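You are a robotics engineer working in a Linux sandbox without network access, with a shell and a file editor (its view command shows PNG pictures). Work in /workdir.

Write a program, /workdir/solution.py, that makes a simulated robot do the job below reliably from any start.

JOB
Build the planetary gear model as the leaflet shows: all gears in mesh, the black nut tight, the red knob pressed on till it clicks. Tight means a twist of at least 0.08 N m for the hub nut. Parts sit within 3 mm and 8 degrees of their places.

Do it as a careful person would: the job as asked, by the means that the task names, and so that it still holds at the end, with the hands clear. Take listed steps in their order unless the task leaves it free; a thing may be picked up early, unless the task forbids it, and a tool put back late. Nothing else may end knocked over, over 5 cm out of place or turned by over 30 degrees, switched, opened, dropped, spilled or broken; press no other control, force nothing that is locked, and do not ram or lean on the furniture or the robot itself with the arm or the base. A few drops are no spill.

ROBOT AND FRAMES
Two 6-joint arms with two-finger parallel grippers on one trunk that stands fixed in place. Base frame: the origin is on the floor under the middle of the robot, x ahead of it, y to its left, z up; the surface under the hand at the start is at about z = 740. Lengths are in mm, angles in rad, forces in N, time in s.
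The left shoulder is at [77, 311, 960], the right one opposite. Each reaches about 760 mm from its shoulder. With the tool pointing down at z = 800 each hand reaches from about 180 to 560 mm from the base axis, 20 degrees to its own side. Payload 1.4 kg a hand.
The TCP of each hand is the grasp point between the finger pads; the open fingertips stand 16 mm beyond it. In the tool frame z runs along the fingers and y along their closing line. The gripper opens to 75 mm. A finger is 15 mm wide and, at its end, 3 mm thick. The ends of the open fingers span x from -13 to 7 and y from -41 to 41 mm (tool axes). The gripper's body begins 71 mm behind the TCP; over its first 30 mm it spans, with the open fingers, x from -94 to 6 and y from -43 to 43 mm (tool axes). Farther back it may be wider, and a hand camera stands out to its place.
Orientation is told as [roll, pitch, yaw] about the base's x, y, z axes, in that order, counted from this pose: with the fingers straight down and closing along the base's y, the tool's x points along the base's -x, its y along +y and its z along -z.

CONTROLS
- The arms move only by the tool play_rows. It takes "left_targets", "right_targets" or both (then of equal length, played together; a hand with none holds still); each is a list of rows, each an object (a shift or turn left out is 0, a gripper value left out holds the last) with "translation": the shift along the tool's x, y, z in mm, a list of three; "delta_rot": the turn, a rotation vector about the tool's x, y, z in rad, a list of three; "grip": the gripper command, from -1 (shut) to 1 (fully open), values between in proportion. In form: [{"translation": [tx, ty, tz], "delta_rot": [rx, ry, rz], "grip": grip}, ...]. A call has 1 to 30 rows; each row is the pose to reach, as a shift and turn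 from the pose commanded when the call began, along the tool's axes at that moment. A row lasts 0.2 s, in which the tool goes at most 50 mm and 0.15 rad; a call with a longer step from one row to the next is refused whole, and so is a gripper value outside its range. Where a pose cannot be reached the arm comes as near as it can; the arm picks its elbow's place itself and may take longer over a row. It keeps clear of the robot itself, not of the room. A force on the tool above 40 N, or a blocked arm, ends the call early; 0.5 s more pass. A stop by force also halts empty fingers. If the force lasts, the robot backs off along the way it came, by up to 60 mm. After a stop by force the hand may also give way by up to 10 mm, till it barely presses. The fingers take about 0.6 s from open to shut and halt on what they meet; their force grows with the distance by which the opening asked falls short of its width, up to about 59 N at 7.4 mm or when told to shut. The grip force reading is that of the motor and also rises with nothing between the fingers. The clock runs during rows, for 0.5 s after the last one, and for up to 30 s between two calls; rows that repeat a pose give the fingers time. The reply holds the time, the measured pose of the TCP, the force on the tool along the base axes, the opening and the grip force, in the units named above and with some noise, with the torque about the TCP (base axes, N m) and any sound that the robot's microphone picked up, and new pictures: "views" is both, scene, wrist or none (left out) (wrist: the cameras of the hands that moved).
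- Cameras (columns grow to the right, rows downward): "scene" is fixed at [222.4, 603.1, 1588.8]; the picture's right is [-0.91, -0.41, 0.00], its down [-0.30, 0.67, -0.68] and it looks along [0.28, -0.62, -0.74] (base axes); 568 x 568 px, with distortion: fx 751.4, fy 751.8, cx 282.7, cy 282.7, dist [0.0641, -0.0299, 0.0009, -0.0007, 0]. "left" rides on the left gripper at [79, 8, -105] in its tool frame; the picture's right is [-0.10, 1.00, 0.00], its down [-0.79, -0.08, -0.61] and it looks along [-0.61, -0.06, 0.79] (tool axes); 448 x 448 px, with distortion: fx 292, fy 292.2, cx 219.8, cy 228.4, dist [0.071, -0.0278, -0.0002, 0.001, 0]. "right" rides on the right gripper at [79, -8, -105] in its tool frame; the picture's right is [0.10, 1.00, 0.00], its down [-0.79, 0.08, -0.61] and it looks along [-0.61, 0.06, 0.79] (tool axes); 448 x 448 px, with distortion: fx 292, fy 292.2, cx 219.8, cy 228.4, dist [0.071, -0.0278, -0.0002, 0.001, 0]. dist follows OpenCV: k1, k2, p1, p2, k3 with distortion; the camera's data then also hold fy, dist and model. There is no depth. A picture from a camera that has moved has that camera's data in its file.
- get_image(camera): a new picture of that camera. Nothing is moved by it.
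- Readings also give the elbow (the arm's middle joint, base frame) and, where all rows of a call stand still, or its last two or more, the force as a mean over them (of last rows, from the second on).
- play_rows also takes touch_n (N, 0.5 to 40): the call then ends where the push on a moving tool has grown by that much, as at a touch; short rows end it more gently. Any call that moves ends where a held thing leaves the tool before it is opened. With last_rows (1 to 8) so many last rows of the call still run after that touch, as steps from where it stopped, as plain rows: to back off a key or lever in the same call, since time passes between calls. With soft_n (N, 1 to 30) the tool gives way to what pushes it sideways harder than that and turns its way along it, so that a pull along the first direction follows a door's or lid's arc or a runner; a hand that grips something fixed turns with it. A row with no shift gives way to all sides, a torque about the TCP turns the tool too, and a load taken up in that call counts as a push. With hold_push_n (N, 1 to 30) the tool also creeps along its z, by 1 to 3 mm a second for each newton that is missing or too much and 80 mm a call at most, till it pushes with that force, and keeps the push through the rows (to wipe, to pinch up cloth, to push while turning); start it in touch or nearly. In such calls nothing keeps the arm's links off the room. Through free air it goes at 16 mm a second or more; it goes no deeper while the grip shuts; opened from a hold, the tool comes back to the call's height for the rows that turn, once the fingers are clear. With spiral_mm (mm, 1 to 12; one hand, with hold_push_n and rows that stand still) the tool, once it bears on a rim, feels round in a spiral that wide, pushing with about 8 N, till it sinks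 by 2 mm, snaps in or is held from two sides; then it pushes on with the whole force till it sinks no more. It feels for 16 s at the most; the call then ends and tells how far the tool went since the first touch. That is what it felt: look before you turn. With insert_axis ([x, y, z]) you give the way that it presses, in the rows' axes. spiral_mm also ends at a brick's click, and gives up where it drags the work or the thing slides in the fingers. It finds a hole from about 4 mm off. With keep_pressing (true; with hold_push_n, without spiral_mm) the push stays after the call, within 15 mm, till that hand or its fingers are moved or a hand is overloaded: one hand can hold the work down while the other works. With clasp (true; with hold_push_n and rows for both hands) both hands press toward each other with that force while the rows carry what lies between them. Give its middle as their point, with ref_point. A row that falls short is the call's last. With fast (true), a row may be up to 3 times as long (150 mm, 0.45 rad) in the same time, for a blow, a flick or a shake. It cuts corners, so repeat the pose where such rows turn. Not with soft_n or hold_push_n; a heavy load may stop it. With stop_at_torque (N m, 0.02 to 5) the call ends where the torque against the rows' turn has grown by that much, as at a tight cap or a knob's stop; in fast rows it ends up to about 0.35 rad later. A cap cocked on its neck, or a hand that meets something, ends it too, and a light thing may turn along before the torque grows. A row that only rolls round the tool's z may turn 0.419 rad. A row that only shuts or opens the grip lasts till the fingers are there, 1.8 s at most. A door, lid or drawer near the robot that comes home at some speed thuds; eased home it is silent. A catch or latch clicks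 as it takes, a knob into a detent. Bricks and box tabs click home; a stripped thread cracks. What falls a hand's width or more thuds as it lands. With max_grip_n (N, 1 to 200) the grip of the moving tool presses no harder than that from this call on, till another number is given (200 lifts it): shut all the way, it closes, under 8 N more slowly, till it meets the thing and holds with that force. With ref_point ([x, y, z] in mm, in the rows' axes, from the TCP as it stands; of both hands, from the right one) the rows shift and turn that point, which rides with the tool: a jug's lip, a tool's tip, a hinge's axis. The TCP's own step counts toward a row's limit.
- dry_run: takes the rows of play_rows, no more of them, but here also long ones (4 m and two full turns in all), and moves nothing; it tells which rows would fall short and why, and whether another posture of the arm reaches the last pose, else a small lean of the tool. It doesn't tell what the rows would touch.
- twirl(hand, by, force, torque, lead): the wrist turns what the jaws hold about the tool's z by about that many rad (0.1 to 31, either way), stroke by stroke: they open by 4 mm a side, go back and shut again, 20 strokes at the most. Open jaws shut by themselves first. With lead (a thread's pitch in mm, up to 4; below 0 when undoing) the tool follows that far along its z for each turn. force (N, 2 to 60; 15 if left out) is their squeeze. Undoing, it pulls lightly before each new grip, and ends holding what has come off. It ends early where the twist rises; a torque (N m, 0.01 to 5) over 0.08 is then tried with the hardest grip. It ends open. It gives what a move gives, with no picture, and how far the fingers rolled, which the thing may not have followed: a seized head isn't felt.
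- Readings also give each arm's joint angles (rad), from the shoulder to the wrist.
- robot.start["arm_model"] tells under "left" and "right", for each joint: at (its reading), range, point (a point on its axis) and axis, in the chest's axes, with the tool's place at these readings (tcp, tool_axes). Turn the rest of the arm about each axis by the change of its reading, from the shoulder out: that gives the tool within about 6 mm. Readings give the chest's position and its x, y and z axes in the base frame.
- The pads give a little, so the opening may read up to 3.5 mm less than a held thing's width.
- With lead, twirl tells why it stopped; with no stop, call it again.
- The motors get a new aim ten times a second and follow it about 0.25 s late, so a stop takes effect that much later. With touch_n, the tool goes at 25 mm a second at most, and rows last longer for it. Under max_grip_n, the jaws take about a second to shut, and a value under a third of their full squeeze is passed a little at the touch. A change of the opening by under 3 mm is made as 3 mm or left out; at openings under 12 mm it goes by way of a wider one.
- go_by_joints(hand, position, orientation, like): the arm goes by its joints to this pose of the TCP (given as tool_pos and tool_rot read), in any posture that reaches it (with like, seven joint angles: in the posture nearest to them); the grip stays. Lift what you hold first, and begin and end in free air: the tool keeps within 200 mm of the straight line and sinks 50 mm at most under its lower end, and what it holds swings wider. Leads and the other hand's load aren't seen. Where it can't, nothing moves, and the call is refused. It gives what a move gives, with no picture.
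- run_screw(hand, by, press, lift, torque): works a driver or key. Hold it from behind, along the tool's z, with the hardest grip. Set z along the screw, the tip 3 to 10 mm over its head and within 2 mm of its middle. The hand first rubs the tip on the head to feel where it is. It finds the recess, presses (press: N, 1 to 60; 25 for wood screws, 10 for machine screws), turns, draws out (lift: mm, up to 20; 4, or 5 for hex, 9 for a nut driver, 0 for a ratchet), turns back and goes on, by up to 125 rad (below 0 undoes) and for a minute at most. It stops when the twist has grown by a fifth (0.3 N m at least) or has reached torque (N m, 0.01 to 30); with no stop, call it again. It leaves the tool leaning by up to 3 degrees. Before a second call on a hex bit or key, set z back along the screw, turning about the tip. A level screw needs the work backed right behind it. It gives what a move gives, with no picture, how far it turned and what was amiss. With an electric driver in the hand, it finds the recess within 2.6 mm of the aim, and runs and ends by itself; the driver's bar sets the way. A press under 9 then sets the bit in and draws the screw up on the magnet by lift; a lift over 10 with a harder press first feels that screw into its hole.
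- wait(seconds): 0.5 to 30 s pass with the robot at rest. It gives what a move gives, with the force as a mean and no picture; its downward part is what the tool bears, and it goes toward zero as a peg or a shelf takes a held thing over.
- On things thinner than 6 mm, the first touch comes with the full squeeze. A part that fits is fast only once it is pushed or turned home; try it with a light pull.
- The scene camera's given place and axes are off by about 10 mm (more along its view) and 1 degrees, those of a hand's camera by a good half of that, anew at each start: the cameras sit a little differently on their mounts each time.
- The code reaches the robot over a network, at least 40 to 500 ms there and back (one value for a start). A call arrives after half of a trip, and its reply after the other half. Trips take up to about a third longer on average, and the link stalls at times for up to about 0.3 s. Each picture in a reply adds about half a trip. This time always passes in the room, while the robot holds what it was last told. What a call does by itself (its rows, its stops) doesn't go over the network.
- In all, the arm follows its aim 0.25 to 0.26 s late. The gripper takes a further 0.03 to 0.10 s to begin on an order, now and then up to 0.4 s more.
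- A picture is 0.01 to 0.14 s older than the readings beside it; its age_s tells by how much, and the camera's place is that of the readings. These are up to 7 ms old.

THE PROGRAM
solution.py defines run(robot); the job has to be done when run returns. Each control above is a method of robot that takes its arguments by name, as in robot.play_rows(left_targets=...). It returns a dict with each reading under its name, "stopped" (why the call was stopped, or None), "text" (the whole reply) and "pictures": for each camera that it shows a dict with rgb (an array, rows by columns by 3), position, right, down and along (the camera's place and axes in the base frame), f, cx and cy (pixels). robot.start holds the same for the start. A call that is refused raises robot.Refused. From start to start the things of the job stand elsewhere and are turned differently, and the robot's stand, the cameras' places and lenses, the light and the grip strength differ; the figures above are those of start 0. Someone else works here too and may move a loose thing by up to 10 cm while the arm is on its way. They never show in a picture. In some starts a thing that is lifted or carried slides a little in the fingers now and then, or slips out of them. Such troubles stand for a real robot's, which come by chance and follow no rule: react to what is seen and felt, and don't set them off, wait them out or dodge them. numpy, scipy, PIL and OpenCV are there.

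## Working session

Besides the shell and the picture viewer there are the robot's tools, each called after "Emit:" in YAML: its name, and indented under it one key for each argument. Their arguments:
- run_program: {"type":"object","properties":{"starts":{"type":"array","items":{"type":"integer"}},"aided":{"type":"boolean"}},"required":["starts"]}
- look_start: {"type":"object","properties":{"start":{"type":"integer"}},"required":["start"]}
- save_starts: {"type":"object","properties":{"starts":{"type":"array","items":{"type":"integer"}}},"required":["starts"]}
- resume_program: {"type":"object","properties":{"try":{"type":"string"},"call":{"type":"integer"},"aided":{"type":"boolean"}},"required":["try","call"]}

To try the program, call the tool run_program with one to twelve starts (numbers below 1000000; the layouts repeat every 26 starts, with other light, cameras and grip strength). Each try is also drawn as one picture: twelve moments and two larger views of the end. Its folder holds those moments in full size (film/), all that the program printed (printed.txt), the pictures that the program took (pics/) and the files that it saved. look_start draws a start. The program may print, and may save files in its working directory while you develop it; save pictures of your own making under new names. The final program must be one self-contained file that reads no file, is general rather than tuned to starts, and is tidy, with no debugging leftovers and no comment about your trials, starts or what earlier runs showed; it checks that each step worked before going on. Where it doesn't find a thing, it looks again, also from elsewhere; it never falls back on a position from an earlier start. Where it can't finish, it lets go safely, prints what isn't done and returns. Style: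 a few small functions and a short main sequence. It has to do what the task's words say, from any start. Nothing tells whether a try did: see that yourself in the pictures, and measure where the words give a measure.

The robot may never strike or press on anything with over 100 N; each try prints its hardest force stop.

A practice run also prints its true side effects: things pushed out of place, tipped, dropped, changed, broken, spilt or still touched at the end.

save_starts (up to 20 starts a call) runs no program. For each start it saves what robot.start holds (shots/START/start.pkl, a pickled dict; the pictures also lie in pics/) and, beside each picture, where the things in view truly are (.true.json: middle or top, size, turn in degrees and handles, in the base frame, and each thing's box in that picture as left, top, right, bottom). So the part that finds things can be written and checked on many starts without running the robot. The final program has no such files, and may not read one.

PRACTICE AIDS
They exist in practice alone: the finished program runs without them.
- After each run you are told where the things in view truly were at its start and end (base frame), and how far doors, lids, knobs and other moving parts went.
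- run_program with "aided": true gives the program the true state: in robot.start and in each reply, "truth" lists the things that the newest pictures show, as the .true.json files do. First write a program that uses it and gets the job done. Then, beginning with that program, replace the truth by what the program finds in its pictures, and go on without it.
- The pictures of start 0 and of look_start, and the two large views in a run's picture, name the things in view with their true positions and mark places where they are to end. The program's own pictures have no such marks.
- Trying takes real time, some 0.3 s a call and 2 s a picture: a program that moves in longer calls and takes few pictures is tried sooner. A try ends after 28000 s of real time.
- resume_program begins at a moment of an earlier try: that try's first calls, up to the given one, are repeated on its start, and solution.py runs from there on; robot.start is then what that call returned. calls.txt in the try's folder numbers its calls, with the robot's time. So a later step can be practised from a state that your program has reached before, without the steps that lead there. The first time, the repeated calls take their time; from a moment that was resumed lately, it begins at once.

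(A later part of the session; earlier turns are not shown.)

```bash
cd /workdir; cat src/d_see.py src/e_kin.py
```

```text
# ---------------------------------------------------------------- pictures

# Colours as log(red / green), log(blue / green) and log brightness, each less that of the table's wood.
SAMPLES = [(WOOD, 0, 0, 0), (WOOD, 0.01, 0, -0.55), (GREY, -0.22, 0.39, -0.3), (WHITE, -0.2, 0.34, 0.4),
           (BLACK, -0.2, 0.37, -1.3), (BLACK, 0, 0.05, -1.45), (ORANGE, 0.5, -0.33, -0.5), (ORANGE, 0.55, -0.33, -1.2),
           (YELLOW, 0, -0.75, -0.4), (YELLOW, 0, -0.75, -1.1), (BLUE, -0.72, 0.98, -0.5), (BLUE, -0.45, 0.85, -1.2),
           (GREEN, -0.95, -0.22, -0.7), (GREEN, -0.6, -0.25, -1.3), (RED, 0.8, 0.28, -0.6), (RED, 0.68, 0.1, -1.2)]
# MAY_LOOK[paint, colour]: how well a colour seen in a picture suits a paint in light, shade or mirror.
MAY_LOOK = np.eye(10, 9)
MAY_LOOK[[GREY, GREY, WHITE, BLACK, STEEL, STEEL, STEEL], [WHITE, BLACK, GREY, GREY, GREY, WHITE, BLACK]] = 0.8
MAY_LOOK[[ORANGE, YELLOW, BLUE, GREEN, RED, STEEL], [BLACK, BLACK, BLACK, BLACK, BLACK, WOOD]] = 0.4
WIDE = (6, 4, 2, 1, 0.7)  # pixels within which an edge is looked for, round by round
FOUND = 0.36  # the share of its edges that a part has to show


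def colours_of(rgb):
    logs = np.log(cv2.GaussianBlur(rgb.astype(np.float32), (0, 0), 0.7) + 8)
    tone = np.stack([logs[..., 0] - logs[..., 1], logs[..., 2] - logs[..., 1], logs.mean(2)], 2)
    some, wood = tone[::3, ::3].reshape(-1, 3), np.array([0.23, -0.4, 4.8])
    for spread in 0.2, 0.12, 0.08:
        alike = (length(some[:, :2] - wood[:2]) < spread) & (some[:, 2] > 4.2)
        if alike.sum() > 200:
            wood = np.median(some[alike], 0)
    samples, weight = np.array(SAMPLES), np.float32([1, 1, 0.45])
    points = (samples[:, 1:] + wood).astype(np.float32) * weight
    return samples[:, 0].astype(np.uint8)[((tone * weight) @ points.T - (points ** 2).sum(1) / 2).argmax(2)]


class View:
    """A picture, its lens, where the camera stood, and the known things that hide parts of it."""

    def __init__(self, picture):
        self.rgb = picture["rgb"]
        self.light = (self.rgb.astype(np.float32) / 255) ** 2.2
        self.colours = colours_of(self.rgb)
        self.focal = np.array([picture["f"], picture["fy"]])
        self.centre = np.array([picture["cx"], picture["cy"]])
        self.dist = picture["dist"]
        axes = Rotation.from_matrix(np.c_[picture["right"], picture["down"], picture["along"]])
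        self.pose = pose(picture["position"], axes.as_matrix())
        self.blockers = []

    def pixels(self, local):
        x, y = np.moveaxis(local[..., :2] / np.maximum(local[..., 2:], 1.0), -1, 0)
        k1, k2, p1, p2, _ = self.dist
        r2 = np.minimum(x * x + y * y, 1.5)
        gain = 1 + k1 * r2 + k2 * r2 * r2 + np.clip(2 * p1 * y + 2 * p2 * x, -0.01, 0.01)
        return np.stack([x * gain + p2 * r2, y * gain + p1 * r2], -1) * self.focal + self.centre

    def project(self, points):
        return self.pixels(carry(inv(self.pose), points))

    @cached_property
    def open_colours(self):
        return np.where(self.shadow(self.blockers), 9, self.colours).astype(np.uint8)

    def shadow(self, placed):
        """The pixels that these meshes cover."""
        mask = np.zeros(self.colours.shape, np.uint8)
        for mesh, frame in placed:
            for quad in np.clip(self.project(carry(frame, mesh.quads)) * 4, -9000, 9000).round().astype(np.int32):
                cv2.fillConvexPoly(mask, quad, 1, shift=2)
        return mask


def first_hits(rays, placed):
    """Depth, normal and paint of the nearest face on each ray, all in the camera's frame."""
    depth, normal, paint = np.full(len(rays), 1e5), np.zeros((len(rays), 3)), np.full(len(rays), -1)
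    for mesh, frame in placed:
        quads, normals = carry(frame, mesh.quads), mesh.normals @ frame[:3, :3].T
        level = (normals * quads[:, 0]).sum(1)
        front = np.flatnonzero(level < -1e-6)
        spots = quads[front, :, :2] / np.maximum(quads[front, :, 2:], 1.0)
        (left, top), (right, bottom) = spots.min(1).T, spots.max(1).T
        ray, face = np.nonzero((rays[:, :1] > left) & (rays[:, :1] < right) & (rays[:, 1:2] > top) & (rays[:, 1:2] < bottom))
        walls = np.cross(quads[front], np.roll(quads[front], -1, 1))
        inside = (np.einsum("nkj,nj->nk", walls[face], rays[ray]) <= 1e-9).all(1)
        ray, face = ray[inside], front[face[inside]]
        reach = level[face] / (rays[ray] * normals[face]).sum(1)
        np.minimum.at(depth, ray, reach)
        first = reach <= depth[ray]
        normal[ray[first]], paint[ray[first]] = normals[face[first]], mesh.paints[face[first]]
    return depth, normal, paint


class Edges:
    """Points on those edges of a mesh that a view should show, and the edges that it does show beside them."""

    def __init__(self, view, mesh, frame, others=(), spacing=2.0):
        self.view, local = view, inv(view.pose) @ frame
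        facing = ((mesh.quads[:, 0] - inv(local)[:3, 3]) * mesh.normals).sum(1) < 0
        one, other = facing[mesh.sides.T]
        ends = carry(local, mesh.ends)
        index = np.flatnonzero(((one != other) | (mesh.sharp & one)) & (ends[:, :, 2] > 30).all(1))
        marks = np.r_[0, np.cumsum(length(np.diff(view.pixels(ends[index]), axis=1)[:, 0]))]
        steps = np.arange(0.5, marks[-1], max(spacing, marks[-1] / 2500))
        which = np.searchsorted(marks, steps) - 1
        share, index = ((steps - marks[which]) / np.diff(marks)[which])[:, None], index[which]
        points = ends[index, 0] * (1 - share) + ends[index, 1] * share
        at, across = view.pixels(points), unit(np.cross(ends[index, 0], ends[index, 1]) * [1, 1, 0])
        placed = [(m, inv(view.pose) @ f) for m, f in [(mesh, frame), *others, *view.blockers]]
        rays = np.concatenate([points / points[:, 2:] + side * across * 0.1 / view.focal[0] for side in (-1, 1)])
        depth, normal, paint = [np.array(np.split(found, 2)) for found in first_hits(rays, placed)]
        differ = (np.abs(depth[0] - depth[1]) > 1.5) | (paint[0] != paint[1]) | ((normal[0] * normal[1]).sum(1) < 0.8)
        keep = differ & (depth.min(0) > points[:, 2] - 4) & ((at > 3) & (at < len(view.rgb) - 4)).all(1)
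        self.at, self.across, self.paints = at[keep], across[keep, :2], paint[:, keep]
        self.points = carry(view.pose, points[keep])
        self.index, self.share = index[keep], share[keep]  # dev

    def slopes(self, frame):
        """Pixels across each edge for each component of a nudge of the frame."""
        here = self.view.project(self.points)
        gain = np.stack([((self.view.project(self.points + 0.01 * axis) - here) * self.across).sum(1) * 100 for axis in np.eye(3)], 1)
        return np.c_[gain, np.cross(self.points - frame[:3, 3], gain)]

    def seen(self, reach):
        """Offsets of the picture's edges across each point, and how well each suits in contrast and colours."""
        steps = np.arange(-reach - 2, reach + 2.1, 0.5)
        lines = (self.at[:, None] + steps[:, None] * self.across[:, None]).astype(np.float32)
        along = (self.across[:, None, ::-1] * [0.8, -0.8]).astype(np.float32)
        light = sum(cv2.remap(self.view.light, lines + side * along, None, cv2.INTER_CUBIC, borderMode=cv2.BORDER_REPLICATE)
                    for side in (-1, 0, 1)) / 3
        slope = length(ndimage.gaussian_filter1d(light, 1.3, axis=1, order=1))
        before, here, after = slope[:, 3:-5], slope[:, 4:-4], slope[:, 5:-3]
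        peak = (here > before) & (here >= after)
        contrast = here / (np.abs(light[:, 4:-4]).mean(2) + 0.01) ** 0.55
        colours = cv2.remap(self.view.colours, lines, None, cv2.INTER_NEAREST, borderMode=cv2.BORDER_REPLICATE)
        strength = peak * contrast ** 2 / (contrast ** 2 + 0.035 ** 2)
        for (paint, opposite), side in zip((self.paints, self.paints[::-1]), (colours[:, :-8], colours[:, 8:])):
            suits = np.where(paint[:, None] < 0, 1 - (side == opposite[:, None]), MAY_LOOK[paint[:, None], side])
            strength = strength * (0.25 + 0.75 * suits)
        return steps[4:-4] + peak * 0.25 * (before - after) / np.minimum(before - 2 * here + after, -1e-9), strength


def fit(views, mesh, frame, doubt, others=(), widths=(4, 2, 1, 0.7)):
    """The frame in which the mesh's edges best lie on those of the views, and how much of them was found.
    The doubt is that of the first guess, as a nudge."""
    guess, prior = frame, np.diag(1 / np.array(doubt, float) ** 2)
    for width in widths:
        edges = [found for found in (Edges(view, mesh, frame, others) for view in views) if len(found.at)]
        if not edges:
            return frame, 0.0
        slopes = np.concatenate([found.slopes(frame) for found in edges])
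        offsets, strength = map(np.concatenate, zip(*(found.seen(np.ceil(3 * width)) for found in edges)))
        step, back = np.zeros(6), prior @ gap(frame, guess)
        for _ in range(8):
            pull = strength * np.exp(-0.5 * ((offsets - (slopes @ step)[:, None]) / width) ** 2)
            support = pull.sum(1) / (pull.sum(1) + 0.3)
            weighted = slopes.T * support / (2 * width) ** 2
            step = np.linalg.solve(weighted @ slopes + prior, weighted @ ((pull * offsets).sum(1) / (pull.sum(1) + 1e-9)) + back)
        frame = nudged(frame, step)
    return frame, support.sum() / max(len(support), 40)


def top_view(view, corner, shape, height, step):
    """The colours that the view shows in a level plane, on a grid; 9 where it shows none."""
    spots = np.stack([*(np.indices(shape) * step + np.reshape(corner, (2, 1, 1))), np.full(shape, height)], 2)
    return cv2.remap(view.open_colours, view.project(spots).astype(np.float32), None, cv2.INTER_NEAREST, borderValue=9)


def stencil(quads, step):
    """Weights that add up to 1 over a flat shape, and to -1 over a band round it."""
    half, band = int((np.abs(quads).max() + 9) / step), np.ones((int(12 / step) | 1,) * 2)
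    inside = np.zeros((2 * half + 1,) * 2, np.float32)
    for quad in ((quads[..., ::-1] / step + half) * 4).round().astype(np.int32):
        cv2.fillConvexPoly(inside, quad, 1, shift=2)
    around = cv2.dilate(inside, band) - inside
    return inside / inside.sum() - around / around.sum()


def search(view, kind, rest, centre, half, step, colours=None, count=1):
    """The best places for a part that lies like rest, within half of the centre, as (score up to 1, frame)."""
    corner, shape = np.subtract(centre[:2], half), tuple(int(2 * size / step) + 1 for size in np.broadcast_to(half, 2))
    worth = np.float32([-1] + [-0.3] * 8 + [0])
    worth[colours or kind.colours] = 1
    middle = carry(rest, kind.middle)
    level = np.median(carry(rest, kind.points)[:, 2]) if kind is not BASE else PLATE + TABLE
    plane = worth[top_view(view, corner, shape, level, step)]
    slant = np.clip((centre[:2] - view.pose[:2, 3]) / (view.pose[2, 3] - level), -2, 2)
    period = kind.period if tilt_of(rest) < 1 else np.pi
    best, turns = np.zeros(shape, np.float32), np.zeros(shape)
    for yaw in circle(max(1, round(period / 0.13)), period) if (plane > 0).any() else []:
        quads = carry(spun(kind, rest, yaw), kind.mesh.quads) - [*middle[:2], level]
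        scores = cv2.filter2D(plane, -1, stencil(quads[..., :2] + quads[..., 2:] * slant, step), borderType=cv2.BORDER_CONSTANT) / 2
        turns[scores > best], best = yaw, np.maximum(scores, best)
    found = []
    for _ in range(count):
        cell = np.unravel_index(best.argmax(), shape)
        found.append((best[cell], flat(*(corner + step * np.array(cell) - middle[:2])) @ spun(kind, rest, turns[cell])))
        cv2.circle(best, (int(cell[1]), int(cell[0])), int(18 / step), 0, -1)
    return found


def fit_part(views, kind, frame, doubt, others=(), widths=WIDE):
    """Fits a part from the guess and from each of its twins; gives the best frame and support."""
    yaws = circle(kind.twins, kind.same) if tilt_of(frame) < 1 else (0, np.pi)
    tries = [fit(views, kind.mesh, spun(kind, frame, yaw), doubt, others, widths[:-1]) for yaw in yaws]
    return fit(views, kind.mesh, max(tries, key=lambda found: found[1])[0], doubt, others, widths[-2:])


# ---------------------------------------------------------------- the arms' geometry

DOWN = np.diag([-1.0, 1, -1, 1])
UPPER_ARM, FOREARM, WRIST, HAND = 264.0, np.array([245.0, 60.0]), 74.0, np.array([44.0, 0, 166.3])
# Joints are counted so that both arms share them: swing, shoulder, elbow, pitch, lean, roll.
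LOW_LIMITS, HIGH_LIMITS = np.array([-2.5, -1.45, -1.05, -3.0, -1.45, -2.0]), np.array([2.5, 2.0, 1.2, -0.1, 1.45, 2.0])


def tool_of(foot, joints):
    """The tool's frame, for an arm whose swing axis passes through foot at the shoulder's height."""
    swing, shoulder, elbow, pitch, lean, roll = joints
    return (flat(*foot, swing) @ flat(20) @ tipped(shoulder) @ flat(z=UPPER_ARM) @ tipped(elbow) @ flat(FOREARM[0], 0, FOREARM[1])
            @ tipped(pitch) @ flat(z=-WRIST) @ pose(rotation=turn([lean, 0, 0])) @ flat(yaw=roll) @ DOWN @ flat(*HAND))


def joints_of(foot, tools):
    """The joints for one or many tool frames, and how far (rad) they are inside their limits."""
    x, y, z = np.moveaxis(tools[..., :3, 3] - tools[..., :3, :3] @ HAND - foot, -1, 0)
    swing, axes = np.arctan2(y, x), (tools @ DOWN)[..., :3, :3]
    cos, sin = np.cos(swing)[..., None], np.sin(swing)[..., None]
    out, side = cos * axes[..., 0, :] + sin * axes[..., 1, :], cos * axes[..., 1, :] - sin * axes[..., 0, :]
    slope = np.arctan2(out[..., 2], axes[..., 2, 2])
    ahead, up = np.hypot(x, y) - 20 + WRIST * np.sin(slope), z + WRIST * np.cos(slope)
    fore = length(FOREARM)
    bend = np.arccos(np.clip((ahead ** 2 + up ** 2 - UPPER_ARM ** 2 - fore ** 2) / (2 * UPPER_ARM * fore), -1, 1))
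    shoulder = np.arctan2(ahead, up) - np.arctan2(fore * np.sin(bend), UPPER_ARM + fore * np.cos(bend))
    elbow = bend - np.arctan2(*FOREARM)
    lean, roll = -np.arcsin(np.clip(side[..., 2], -1, 1)), np.arctan2(side[..., 0], side[..., 1])
    joints = np.stack([swing, shoulder, elbow, slope - shoulder - elbow, lean, roll], -1)
    return joints, np.minimum(joints - LOW_LIMITS, HIGH_LIMITS - joints).min(-1)


def off_trunk(tools):
    """How far (mm) the gripper's back, fingers and camera stay from the space that the robot keeps round its trunk."""
    x, _, z, _ = np.moveaxis(tools @ np.array([[-70, 0, -92, 1], [-18, 0, -24, 1], [90, 0, -105, 1]]).T, -2, 0)
    return (np.hypot(np.maximum(x - 186, 0), np.maximum(z - 860, 0)) - [50, 30, 10]).min(-1)


def sag(joints):
    """What the links' own weight adds to the joints' readings."""
    upper, fore, hand = np.cumsum(joints[1:4])
    return np.array([0, 10 * np.sin(upper) - 7 * np.cos(fore), 7 * np.cos(fore), -7 * np.sin(hand), 0, 0]) / 1000


def levers(joints, point=(0, 0, 0)):
    """How fast a point of the tool rises with each joint."""
    heights = [carry(tool_of(np.zeros(3), joints + step), point)[2] for step in np.r_[np.zeros((1, 6)), np.eye(6) / 1000]]
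    return (np.array(heights[1:]) - heights[0]) * 1000
```

```bash
cd /workdir; cat src/f_arm.py src/g_bench.py
```

```text
# ---------------------------------------------------------------- one arm

FRICTION = np.array([8.5, 26, 18, 15, 15, 14]) / 1000  # rad by which a joint trails its command
BACKLASH = np.array([3.1, 1.7, 0.5, 0.4, 1.7, 1.9]) / 1000  # rad by which it trails its own reading
RUN_UP = np.array([8, 20, 15, 20, 14, 14]) / 1000  # rad that it needs to settle into sliding one way
STIFFNESS = np.array([80, 80, 80, 10, 10, 10]) * 1000.0  # N mm per rad


class Mishap(Exception):
    """A step went wrong in a way that calls for a fresh look."""


class Arm:
    """Moves one hand by its joints, and knows where it truly is from the readings and what its camera taught it."""

    def __init__(self, robot, side):
        self.robot, self.side, self.sign = robot, side, 1 if side == "left" else -1
        self.foot = np.array(robot.start["chest position"]) + [60, 300 * self.sign, 0]
        self.offsets, self.trim = np.zeros(6), np.zeros((2, 6))
        self.grip, self.weight, self.load, self.hold, self.parked, self.clicks = 1.0, 0.0, None, None, False, 0
        self.note(robot.start)
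        self.aim, self.unsure, self.partner = self.read, True, None
        self.told_mount = self.mount = inv(self.read) @ View(robot.start["pictures"][side]).pose

    def note(self, reply):
        self.reply, self.opening = reply, reply[self.side + "_opening"]
        rotation = Rotation.from_euler("xyz", reply[self.side + "_tool_rot"]).as_matrix()
        self.read = pose(reply[self.side + "_tool_pos"], rotation) @ DOWN
        self.clicks += "snap" in reply["text"] or "click" in reply["text"]

    @property
    def joints(self):
        read, aim = joints_of(self.foot, np.array([self.read, self.aim]))[0]
        return read + self.offsets + sag(read) + BACKLASH * np.tanh(4 * (read - aim) / FRICTION)

    @property
    def tool(self):
        return tool_of(self.foot, self.joints)

    def solve(self, frame):
        """The joints for a tool frame; beyond the arm's reach, the tool leans outward till it gets there."""
        x, y = unit(frame[:2, 3] - self.foot[:2])
        joints, room = joints_of(self.foot, np.array([nudged(frame, [0, 0, 0, y * lean, -x * lean, 0]) for lean in np.arange(0, 0.8, 0.02)]))
        return np.clip(joints[(room > 0).argmax()], LOW_LIMITS, HIGH_LIMITS)

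    def look(self):
        view = View(self.robot.get_image(camera=self.side)["pictures"][self.side])
        self.read = view.pose @ inv(self.told_mount)
        view.arm, view.joints, view.opening = self, self.joints - self.offsets, self.opening
        self.place(view)
        keep(view)  # dev
        return view

    def place(self, view):
        view.tool = tool_of(self.foot, view.joints + self.offsets)
        view.pose, view.blockers = view.tool @ self.mount, [(fingers(view.opening), view.tool), (BODY, view.tool)]

    def own(self, view):
        """The view in the tool's frame."""
        view = copy(view)
        view.pose, view.blockers = self.mount, [(mesh, np.eye(4)) for mesh, _ in view.blockers]
        return view

    def steps(self, start, end):
        """Tool frames from start to end, both joints, each within a row's limits of the one before."""
        step = gap(tool_of(self.foot, start), tool_of(self.foot, end))
        if length(step[:3]) < 48 and length(step[3:]) < 0.145:
            return [tool_of(self.foot, end)]
        return self.steps(start, (start + end) / 2) + self.steps((start + end) / 2, end)

    def send(self, targets):
        """Plays these rows, and tells why they ended early if they did. After a stop, neither arm's aim is known."""
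        self.note(self.robot.play_rows(**{self.side + "_targets": targets}))
        remark(self.reply)  # dev
        if self.reply["stopped"]:
            self.unsure = self.partner.unsure = True
        elif "out of reach" in self.reply["text"]:
            self.unsure = True
            return "out of reach"
        return self.reply["stopped"]

    def take_aim(self):
        """Commands the pose that the arm is in, so that its aim is known again."""
        self.note(self.robot.wait(seconds=0.5))
        self.aim, (position, orientation, like) = self.read, (self.reply[self.side + key] for key in ("_tool_pos", "_tool_rot", "_joint angles"))
        with suppress(self.robot.Refused):
            self.note(self.robot.go_by_joints(hand=self.side, position=position, orientation=orientation, like=like))
            self.unsure = bool(self.reply["stopped"])
            self.partner.unsure |= self.unsure
        log("   resync", self.side, self.unsure, gap(self.aim, self.read)); remark(self.reply)  # dev

    def play(self, rows, push=0.0):
        """Commands these joints, a row each, pushing down with so many newtons; raises Mishap at an early end."""
        if self.unsure:
            self.take_aim()
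        loads = self.weight - np.broadcast_to(push, len(rows))
        rows = [row - self.offsets - sag(row) + (load and load * levers(row, PAD) / STIFFNESS) for row, load in zip(rows, loads)]
        rows = [joints_of(self.foot, self.aim)[0], *np.clip(rows, LOW_LIMITS - 0.05, HIGH_LIMITS + 0.06)]
        frames, self.parked = [frame for pair in zip(rows, rows[1:]) for frame in self.steps(*pair)], False
        for first in range(0, len(frames), 30):
            steps, self.aim = inv(self.aim) @ frames[first:first + 30], frames[:first + 30][-1]
            trouble = self.send([{"translation": list(step[:3, 3]), "delta_rot": list(turn_of(step)), "grip": self.grip} for step in steps])
            if trouble:
                self.aim = self.read
                raise Mishap(trouble)

    def open(self, opening):
        self.grip = float(np.clip(opening / 37.5 - 1, -1, 1))
        if self.send([{"grip": self.grip}]):
            self.send([{"grip": self.grip}])

    def follow(self, frames, push=0.0):
        """Moves through the frames, a row each, with each joint's command ahead by its friction."""
        last, lead, rows = self.joints, np.zeros(6), []
        for joints in map(self.solve, frames):
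            lead, last = np.clip(lead + 4 * (joints - last), -FRICTION, FRICTION), joints
            rows.append(joints + lead)
        self.play(rows + rows[-1:], np.pad(np.broadcast_to(push, len(rows)), (0, 1), "edge"))

    def glide(self, goal, pace=12.0):
        start = self.tool
        step = gap(start, goal)
        count = int(max(length(step[:3]) / pace, length(step[3:]) / 0.08)) + 2
        self.follow([nudged(start, step * share) for share in np.arange(1, count + 1) / count])

    def rise(self, height, pace=12.0):
        self.glide(raised(self.tool, height), pace)

    def sink(self, goal, rise=12, depth=0):
        """Backs up, then comes down through the goal and on by depth, with every joint sliding its own fixed way
        so that friction repeats itself. Gives the joints wanted at the end, and the trim for that way."""
        heights = np.r_[np.linspace(rise, 0, 9), -np.linspace(0, depth, int(depth / 4 + 1.9))[1:], -depth]
        path = np.array([self.solve(raised(goal, height)) for height in heights])
        way = np.array([1, 1, 1 if path[8, 2] > path[0, 2] else -1, -1, -1, 1])
        trim = self.trim[int(way[2] > 0)]
        fade = np.maximum(1 - (1 - heights[:, None] / rise) * [1.6, 1, 1, 1, 1.6, 1.6], 0)
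        path -= way * np.maximum(RUN_UP - way * (path[8] - path[0]), 0) * fade
        self.play([path[0] - way * FRICTION] * 2 + list(path + way * FRICTION + trim))
        return path[-1], trim

    def land(self, goal, within=2.0, rise=12):
        """Comes to rest on a goal in free air, and learns from the miss."""
        for _ in range(3):
            wanted, trim = self.sink(goal, rise)
            miss = gap(self.tool, goal)
            if length(miss[:3]) < 7:
                trim[:] = np.clip(trim + 0.4 * (wanted - self.joints), -0.02, 0.02)
            log("   land", miss[:3], np.degrees(miss[3:]), (self.joints - wanted) * 1000, trim * 1000)  # dev
            if length(miss[:3] * [1, 1, 0.5]) < within:
                break

    def points(self):
        """Points of the hand and its load, in the tool's frame."""
        return np.r_[hand_points(self.opening), carry(self.hold, self.load.kind.points)] if self.load else hand_points(self.opening)

    def travel(self, goal, parts, floor=70):
        """Goes to the goal by the joints, as high as the parts on the way require; on long ways, floor mm up at least."""
        relief, points = Relief([part for part in parts if part is not self.load], 15), self.points()
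        start, end = self.joints, self.solve(goal)
        ends = gap(self.tool, goal)
        relief.heights = np.maximum(relief.heights + 15, TABLE + floor * (length(ends[:2]) > 60))
        count = int(max(length(ends[:3]) / 36, np.abs(end - start).max() / 0.1, length(ends[3:]) / 0.11)) + 3
        frames = [tool_of(self.foot, joints) for joints in np.linspace(start, end, count)]
        needs = ndimage.maximum_filter1d(np.maximum([-relief.headroom(carry(frame, points)) for frame in frames], 0), 3)
        lifts = np.minimum(np.maximum.accumulate(needs), np.maximum.accumulate(needs[::-1])[::-1])
        rows = [self.solve(raised(frame, lift)) for frame, lift in zip(frames, lifts)]
        if lifts[0] > 3:
            self.rise(lifts[0])
        leads = FRICTION * np.clip((end - start) * 20, -1, 1)
        self.play([row + leads for row in rows[1:] + rows[-1:]])
        if lifts[-1] > 3:
            self.glide(goal)


# ---------------------------------------------------------------- finding things

LYING = [4, 4, 3, 0.012, 0.012, 0.15]  # the doubt about a part that lies on the table
COUNTS = {RACK: 1, PLANET: 3, SUN: 1, RING: 1, KEEPER: 1, CRANK: 1, NUT: 1, KNOB: 1, BEARING: 3}


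def viewpoints(arm, point, distance, parts, yaws=(0, -0.5, 0.5, -1, 1, -1.4, 1.4), pitches=(0, 0.2, 0.4, 0.6, 0.8)):
    """Free tool frames from which the point shows in the middle of the picture's open half, plainest first."""
    heading, frames = np.arctan2(*(point - arm.foot)[1::-1]), []
    relief, points = Relief([part for part in parts if part is not arm.load], 15), arm.points()
    for yaw, pitch in sorted(((yaw, pitch) for yaw in yaws for pitch in pitches), key=lambda pair: abs(pair[0]) + 1.5 * abs(pair[1])):
        frame = pose(point) @ flat(yaw=heading + yaw) @ tipped(-pitch) @ DOWN @ pose(np.array([0.33, 0, -0.94]) * distance - arm.mount[:3, 3])
        if joints_of(arm.foot, frame)[1] > 0.05 and off_trunk(frame) > 15 and relief.headroom(carry(frame, points)) > 20:
            frames.append(frame)
    return frames


def calibrate(arms, groups, mount_doubt):
    """Finds the joints' offsets, the cameras' mounts and the base's places under which all sightings agree.
    A group holds the sightings of one place, each as (view, the base's frame in the camera's).
    Gives the last place and its misfit in mm."""
    guesses = [group[0][0].pose @ group[0][1] for group in groups]

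    def unpack(values):
        own = dict(zip(arms, values[:24].reshape(2, 12)))
        return ({arm: part[:6] * [0.015, 0.01, 0.01, 0.03, 0.03, 0.04] for arm, part in own.items()},
                {arm: nudged(arm.mount, part[6:] * mount_doubt) for arm, part in own.items()},
                [flat(*guess[:2, 3] + 30 * part[:2], TABLE, yaw_of(guess) + 0.2 * part[2]) for guess, part in zip(guesses, values[24:].reshape(-1, 3))])

    def misfit(values):
        offsets, mounts, places = unpack(values)
        gaps = [gap(place, tool_of(view.arm.foot, view.joints + offsets[view.arm]) @ mounts[view.arm] @ seen)
                for place, group in zip(places, groups) for view, seen in group]
        return np.r_[values, np.ravel(gaps * np.array([1.5, 1.5, 1.5, 300, 300, 300]))]

    result = least_squares(misfit, np.zeros(24 + 3 * len(groups)), loss="soft_l1")
    offsets, mounts, places = unpack(result.x)
    for arm in arms:
        arm.offsets, arm.mount = offsets[arm], mounts[arm]
    return places[-1], np.percentile(np.abs(result.fun[-6 * len(groups[-1]):]), 70) / 1.5


def find_fingers(arm, views):
    """Corrects the camera's mount by where the open fingers show in its pictures."""
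    views = [arm.own(view) for view in views]
    for view in views:
        view.blockers = [(BODY, flat(z=21))]
    frame, support = fit(views, fingers(views[0].opening), np.eye(4), [3, 3, 3, 0.002, 0.002, 0.002], widths=WIDE)
    log("fingers", frame[:3, 3], support)  # dev
    if support > FOUND:
        arm.mount = inv(frame) @ arm.mount


def table_in(views):
    """Which cells of a relief are table: the outline round the largest patch of wood."""
    colours = np.array([top_view(view, Relief.CORNER, np.array(Relief.SHAPE) // 4, TABLE, 4) for view in views])
    patches = ndimage.label(ndimage.binary_opening(2 * (colours == WOOD).sum(0) > (colours < 9).sum(0), iterations=3))[0]
    cells = np.argwhere(patches == np.bincount(patches.ravel())[1:].argmax() + 1)
    return cv2.fillConvexPoly(np.zeros(Relief.SHAPE, np.uint8), cv2.convexHull(4 * cells[:, ::-1].astype(np.int32)), 1)


def bearing_rests(rack, point):
    """How a bearing seen near this point may lie at the rack: on a peg, leaning on a post, on the strip or beside it."""
    x, y = carry(inv(rack), point)[:2]
    post = min(POSTS, key=lambda post: abs(post[0] - x))
    distance, rests = np.hypot(x - post[0], y), []
    if distance < 13:
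        rests.append(flat(*post, 12))
    if 6 < distance < 24:
        rests.append(flat(*post, 0, np.arctan2(y, x - post[0])) @ flat(14, 0, 8.8) @ tipped(0.37))
    if distance > 12:
        rests.append(flat(x, y, 5 if abs(x) < 75 and abs(y) < 18 else 0))
    return [rack @ rest for rest in rests]


class Bench:
    """The two arms and what is known of the things on the table."""

    def __init__(self, robot):
        self.robot, self.arms = robot, [Arm(robot, "right"), Arm(robot, "left")]
        self.arms[1].partner, self.arms[0].partner = self.arms
        self.parts, self.sightings, self.base, self.table = [], [], None, None
        TRUTH["bench"] = self  # dev

    def all(self, kind):
        return [part for part in self.parts if part.kind is kind]

    def others(self, part):
        """The things that stay where they are when this one is carried."""
        return [other for other in self.parts if other is not part and (part is not self.base or other.seat is None)]

    def around(self, part):
        """The meshes that may hide a part."""
        loads = [arm.load for arm in self.arms]
        return [other.placed for other in self.parts if other not in (part, *loads) and not other.lost
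                and length(other.centre - part.centre) < 30 + other.kind.radius + part.kind.radius]

    def go(self, arm, goal):
        self.park(arm.partner)
        arm.travel(goal, self.parts)

    def look_from(self, arm, frame):
        """A picture from this tool frame, or from as near to it as the arm came."""
        with suppress(Mishap):
            self.go(arm, frame)
        return arm.look()

    def park(self, arm):
        if not arm.parked:
            arm.travel(flat(*arm.foot[:2], 0, arm.sign * 0.6) @ flat(270, 0, 940) @ DOWN, self.parts)
            arm.parked = True

    def overview(self):
        views = []
        for arm in self.arms:
            arm.open(75)
            for swing, reach, pitch in [(-0.25, 290, 0), (-0.25, 430, 0.4), (0.25, 430, 0.4), (0.7, 430, 0.4), (0.85, 300, 0), (0.3, 290, 0)]:
                views.append(self.look_from(arm, flat(*arm.foot[:2], 0, -arm.sign * swing) @ flat(reach, 0, 950) @ tipped(-pitch) @ DOWN))
        return views

    def views_of(self, point, distance, count):
        """Pictures of a point from a few sides, by the nearer arm."""
        arm = min(self.arms, key=lambda arm: length(arm.foot - point))
        arm.open(75)
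        frames = next((frames for extra in (0, 50, 120) if (frames := viewpoints(arm, point, distance + extra, self.parts))), [])
        return [self.look_from(arm, frame) for frame in frames[:3 * count:3]]

    def spot(self, views, kind, known=()):
        """The likeliest places of a kind in the views, apart from each other and from the known places, best first."""
        found, taken = [], list(known)
        for view in views:
            axis = view.pose[:3, :3] @ [0, -0.35, 1]
            centre = view.pose[:3, 3] + axis * (TABLE - view.pose[2, 3]) / axis[2]
            for rest in raised(np.array(kind.rests), TABLE):
                for score, frame in search(view, kind, rest, centre, 340, 2.5, count=COUNTS.get(kind, 1) + 2):
                    middle = carry(frame, kind.middle)
                    if score > 0.35 and 150 < middle[0] < 860:
                        found.append(search(view, kind, rest, middle, 30 + kind.radius, 1.5)[0])
        found.sort(key=lambda item: -item[0])
        log("spot", kind.name, [("%.2f" % s, carry(f, kind.middle)[:2].round()) for s, f in found[:6]])  # dev
        frames = []
        for score, frame in found:
            middle = carry(frame, kind.middle)
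            if score > 0.45 and all(length((middle - other)[:2]) > 35 for other in taken):
                frames.append(frame)
                taken.append(middle)
        return frames

    def learn_arms(self):
        """Looks at the base from many postures and calibrates both arms on it; tells whether the sightings agree."""
        group = []
        for arm in self.arms:
            arm.open(75)
            for distance in 240, 300, 370:
                frames = viewpoints(arm, self.base.centre - [0, 0, 12], distance, self.parts, pitches=(-0.3, 0, 0.25, 0.5, 0.7))
                if len(frames) > 5:
                    break
            joints, chosen = joints_of(arm.foot, np.reshape(frames, (-1, 4, 4)))[0], [0][:len(frames)]
            while len(chosen) < min(7, len(frames)):
                chosen.append(length((joints[:, None] - joints[chosen]) * [1, 1, 1, 1, 1, 0.5]).min(1).argmax())
            for index in sorted(chosen, key=lambda index: joints[index, 5] + joints[index, 4]):
                view = self.look_from(arm, frames[index])
                frame = search(view, BASE, flat(z=TABLE), self.base.centre, 190, 2)[0][1]
                frame, support = fit_part([view], BASE, frame, [15, 15, 15, 0.08, 0.08, 0.1], widths=(12, 8, 8) + WIDE)
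                log("sight", view.number, frame[:3, 3], np.degrees(turn_of(frame)), "%.2f" % support)  # dev
                if support > 0.44:
                    group.append((view, inv(view.pose) @ frame))
                    self.base.frame = on_table(frame)
        if len(group) < 6:
            return False
        calibrate(self.arms, self.sightings + [group], [4, 4, 5, 0.01, 0.01, 0.01])
        for arm in {view.arm for view, _ in group}:
            find_fingers(arm, [view for view, _ in group if view.arm is arm])
        self.base.frame, misfit = calibrate(self.arms, self.sightings + [group], [0.5, 0.5, 0.5, 0.003, 0.003, 0.003])
        log("calibrated %.2f" % misfit, [(a.offsets * 1000, gap(a.told_mount, a.mount) * [1, 1, 1, 1e3, 1e3, 1e3]) for a in self.arms], truly(self.base))  # dev
        if misfit < 2:
            self.sightings.append(group)
        return misfit < 2

    def find_bearings(self, views):
        """The frames of the bearings at the rack, clearest first."""
        rack, found = self.all(RACK)[0], []
        frame, support = fit_part(views, RACK, rack.frame, [6, 6, 4, 0.012, 0.012, 0.05], widths=(8,) + WIDE)
        log("rack", frame[:3, 3], np.degrees(turn_of(frame)), "%.2f" % support)  # dev
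        if support > FOUND:
            rack.frame = frame
        for _, dark in search(views[-1], BEARING, raised(rack.frame, 9), rack.centre, 105, 1.0, [BLACK], 6):
            for rest in bearing_rests(rack.frame, dark[:3, 3]):
                tilt = 0.1 if tilt_of(inv(rack.frame) @ rest) > 0.1 else 0.02
                found.append(fit(views, BEARING.mesh, rest, [3, 3, 0.7, tilt, tilt, 0.01], [rack.placed], WIDE))
        frames = []
        for frame, support in sorted(found, key=lambda item: -item[1]):
            if support > FOUND and all(length((frame - other)[:2, 3]) > 17 for other in frames):
                frames.append(frame)
                log("  bearing", frame[:3, 3], np.degrees(tilt_of(frame)).round(), "%.2f" % support, truly(Part(BEARING, frame)))  # dev
        return frames

    def at_rack(self, part):
        return part.kind is BEARING and any((np.abs(carry(inv(rack.frame), part.centre)[:2]) < [88, 31]).all() for rack in self.all(RACK))

    def notice(self, view, part):
        """Finds a loose part in the view, up to a hand's width from where it was; tells how far it has gone."""
        kind, old = part.kind, part.centre
        if self.at_rack(part):
            frames = [frame for frame in self.find_bearings([view]) if length(frame[:3, 3] - old) < 20]
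        else:
            frames, others = [], self.lookalikes(part)
            guesses = [(score - length(carry(frame, kind.middle) - old) / 500, frame) for rest in kind.rests
                       for score, frame in search(view, kind, raised(rest, TABLE), old, 125 + kind.radius, 1.5, count=len(others) + 1)
                       if score > 0.3 and all(length((carry(frame, kind.middle) - other)[:2]) > kind.radius + 5 for other in others)]
            guesses = [frame for _, frame in sorted(guesses, key=lambda item: -item[0])[:2]]
            for frame in guesses + [on_table(part.frame)] * (not part.lost):
                frames.append(fit_part([view], kind, frame, self.doubt(part), self.around(part)))
            log("  notice", kind.name, ["%.2f" % s for _, s in frames])  # dev
            frames = [frame for frame, support in sorted(frames, key=lambda item: -item[1]) if support > FOUND]
        if not frames:
            return np.inf
        part.frame, part.lost = turned_like(kind, frames[0], part.frame), False
        log("  noticed", view.number, kind.name, part.centre, part.centre - old, truly(part))  # dev
        return length((part.centre - old)[:2])

    def doubt(self, part):
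        return np.add(LYING, [0, 0, 0, 0.05, 0.05, 0] if part.kind is KNOB or tilt_of(part.frame) > 0.1 else 0)

    def locate(self, view, part):
        return self.sight_base(view) if part is self.base else self.notice(view, part)

    def lookalikes(self, part):
        """The middles of the known parts that might be taken for this one."""
        return [other.centre for other in self.parts if other is not part and not other.lost
                and (other.kind is part.kind or {other.kind, part.kind} == {BEARING, NUT})]

    def guesses(self, part):
        """Frames in which a lost part may lie: where it was, near there, at the rack, or anywhere on the table."""
        known, spot = self.lookalikes(part), part.centre * [1, 1, 0] + [0, 0, TABLE]
        yield part.frame
        yield from self.spot(self.views_of(spot, 270, 2), part.kind, known)[:3]
        if part.kind is BEARING:
            yield from self.racked(known)
        yield from self.spot(self.overview(), part.kind, known)[:3]

    def racked(self, known=()):
        """The frames of the bearings at the rack, apart from those at the known places."""
        rack = self.all(RACK)[0]
        if rack.lost:
            self.seek(rack)
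        return [frame for frame in self.find_bearings(self.views_of(rack.centre, 200, 2)) if all(length(frame[:3, 3] - place) > 15 for place in known)]

    def seek(self, part):
        for part.frame in self.guesses(part):
            if any(self.locate(view, part) < np.inf for view in self.views_of(part.centre, 170 + part.kind.radius, 1)):
                return
        raise Mishap(f"the {part.kind.name} is nowhere to be seen")

    def set_base(self, frame):
        self.base.frame = frame
        for part in self.parts:
            if part.seat is not None:
                part.frame = frame @ part.seat

    def sight_base(self, view):
        """Places the base, and all that is built on it, by this view; tells how far it has gone."""
        old, found = self.base.frame, []
        held = [(view.arm.load.kind.mesh, view.tool @ view.arm.hold)] if view.arm.load else []
        for moved in False, True:
            guess = on_table(old)
            if moved:
                guess = search(view, BASE, flat(z=TABLE), old[:3, 3], 220, 2, list(range(1, 9)))[0][1]
                guess = guess @ flat(yaw=np.pi / 2 * np.round(yaw_of(inv(guess) @ old) / (np.pi / 2)))
            others = held + [(part.kind.mesh, guess @ part.seat) for part in self.parts if part.seat is not None and part is not view.arm.load]
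            found.append(fit([view], BASE.mesh, guess, [6, 6, 4, 0.001, 0.001, 0.03], others, (8,) + WIDE))
            log("  base", view.number, gap(old, found[-1][0]) * [1, 1, 1, 57, 57, 57], "%.2f" % found[-1][1])  # dev
            if found[-1][1] > FOUND:
                break
        frame, support = max(found, key=lambda item: item[1])
        self.base.lost = support < FOUND - 0.08
        if self.base.lost:
            return np.inf
        self.set_base(frame)
        return length((frame - old)[:2, 3])

    def settle(self, view, part, heights=(0,), turns=1):
        """Finds a built-in part over its seat, from these heights and so many turns, and notes how it is turned.
        Tells how far it stands over the seat; infinite if it doesn't show."""
        kind, seat = part.kind, self.base.frame @ part.seat
        tilt = 0.04 if kind is CRANK else 0.02
        doubt = [0.4 + (kind is RING), 0.4 + (kind is RING), 3 if len(heights) > 1 else 0.7, tilt, tilt, 0.15]
        others = self.around(part) + ([(view.arm.load.kind.mesh, view.tool @ view.arm.hold)] if view.arm.load else [])
        tries = [fit([view], kind.mesh, seat @ flat(z=height, yaw=yaw), doubt, others, WIDE[1:3]) for height in heights for yaw in circle(turns, kind.same)]
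        frame, support = fit([view], kind.mesh, max(tries, key=lambda found: found[1])[0], doubt, others, WIDE[2:])
        log("  settle", view.number, kind.name, gap(seat, frame) * [1, 1, 1, 57, 57, 57], "%.2f" % support, truly(Part(kind, frame)))  # dev
        if support < FOUND - 0.12:
            return np.inf
        part.frame, part.seat = frame, part.seat @ flat(yaw=yaw_of(inv(seat) @ frame))
        return gap(seat, frame)[2]

    def survey(self):
        """Calibrates the arms on the base and finds the other parts; one that doesn't show is marked as lost."""
        views = self.overview()
        self.table = table_in(views)
        for frame in self.spot(views, BASE)[:2]:
            self.base = Part(BASE, frame)
            self.parts = [self.base]
            if self.learn_arms() or self.learn_arms():
                break
        else:
            raise Mishap("the base wasn't found")
        for view in views:
            view.arm.place(view)
            del view.open_colours
        for kind, count in COUNTS.items():
            frames = self.racked() if kind is BEARING else self.spot(views, kind)
            self.parts += [Part(kind, frame) for frame in frames[:count]]
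            self.parts += [Part(kind, flat(480, 0, TABLE), lost=True) for _ in range(count - len(frames))]
        return True
```

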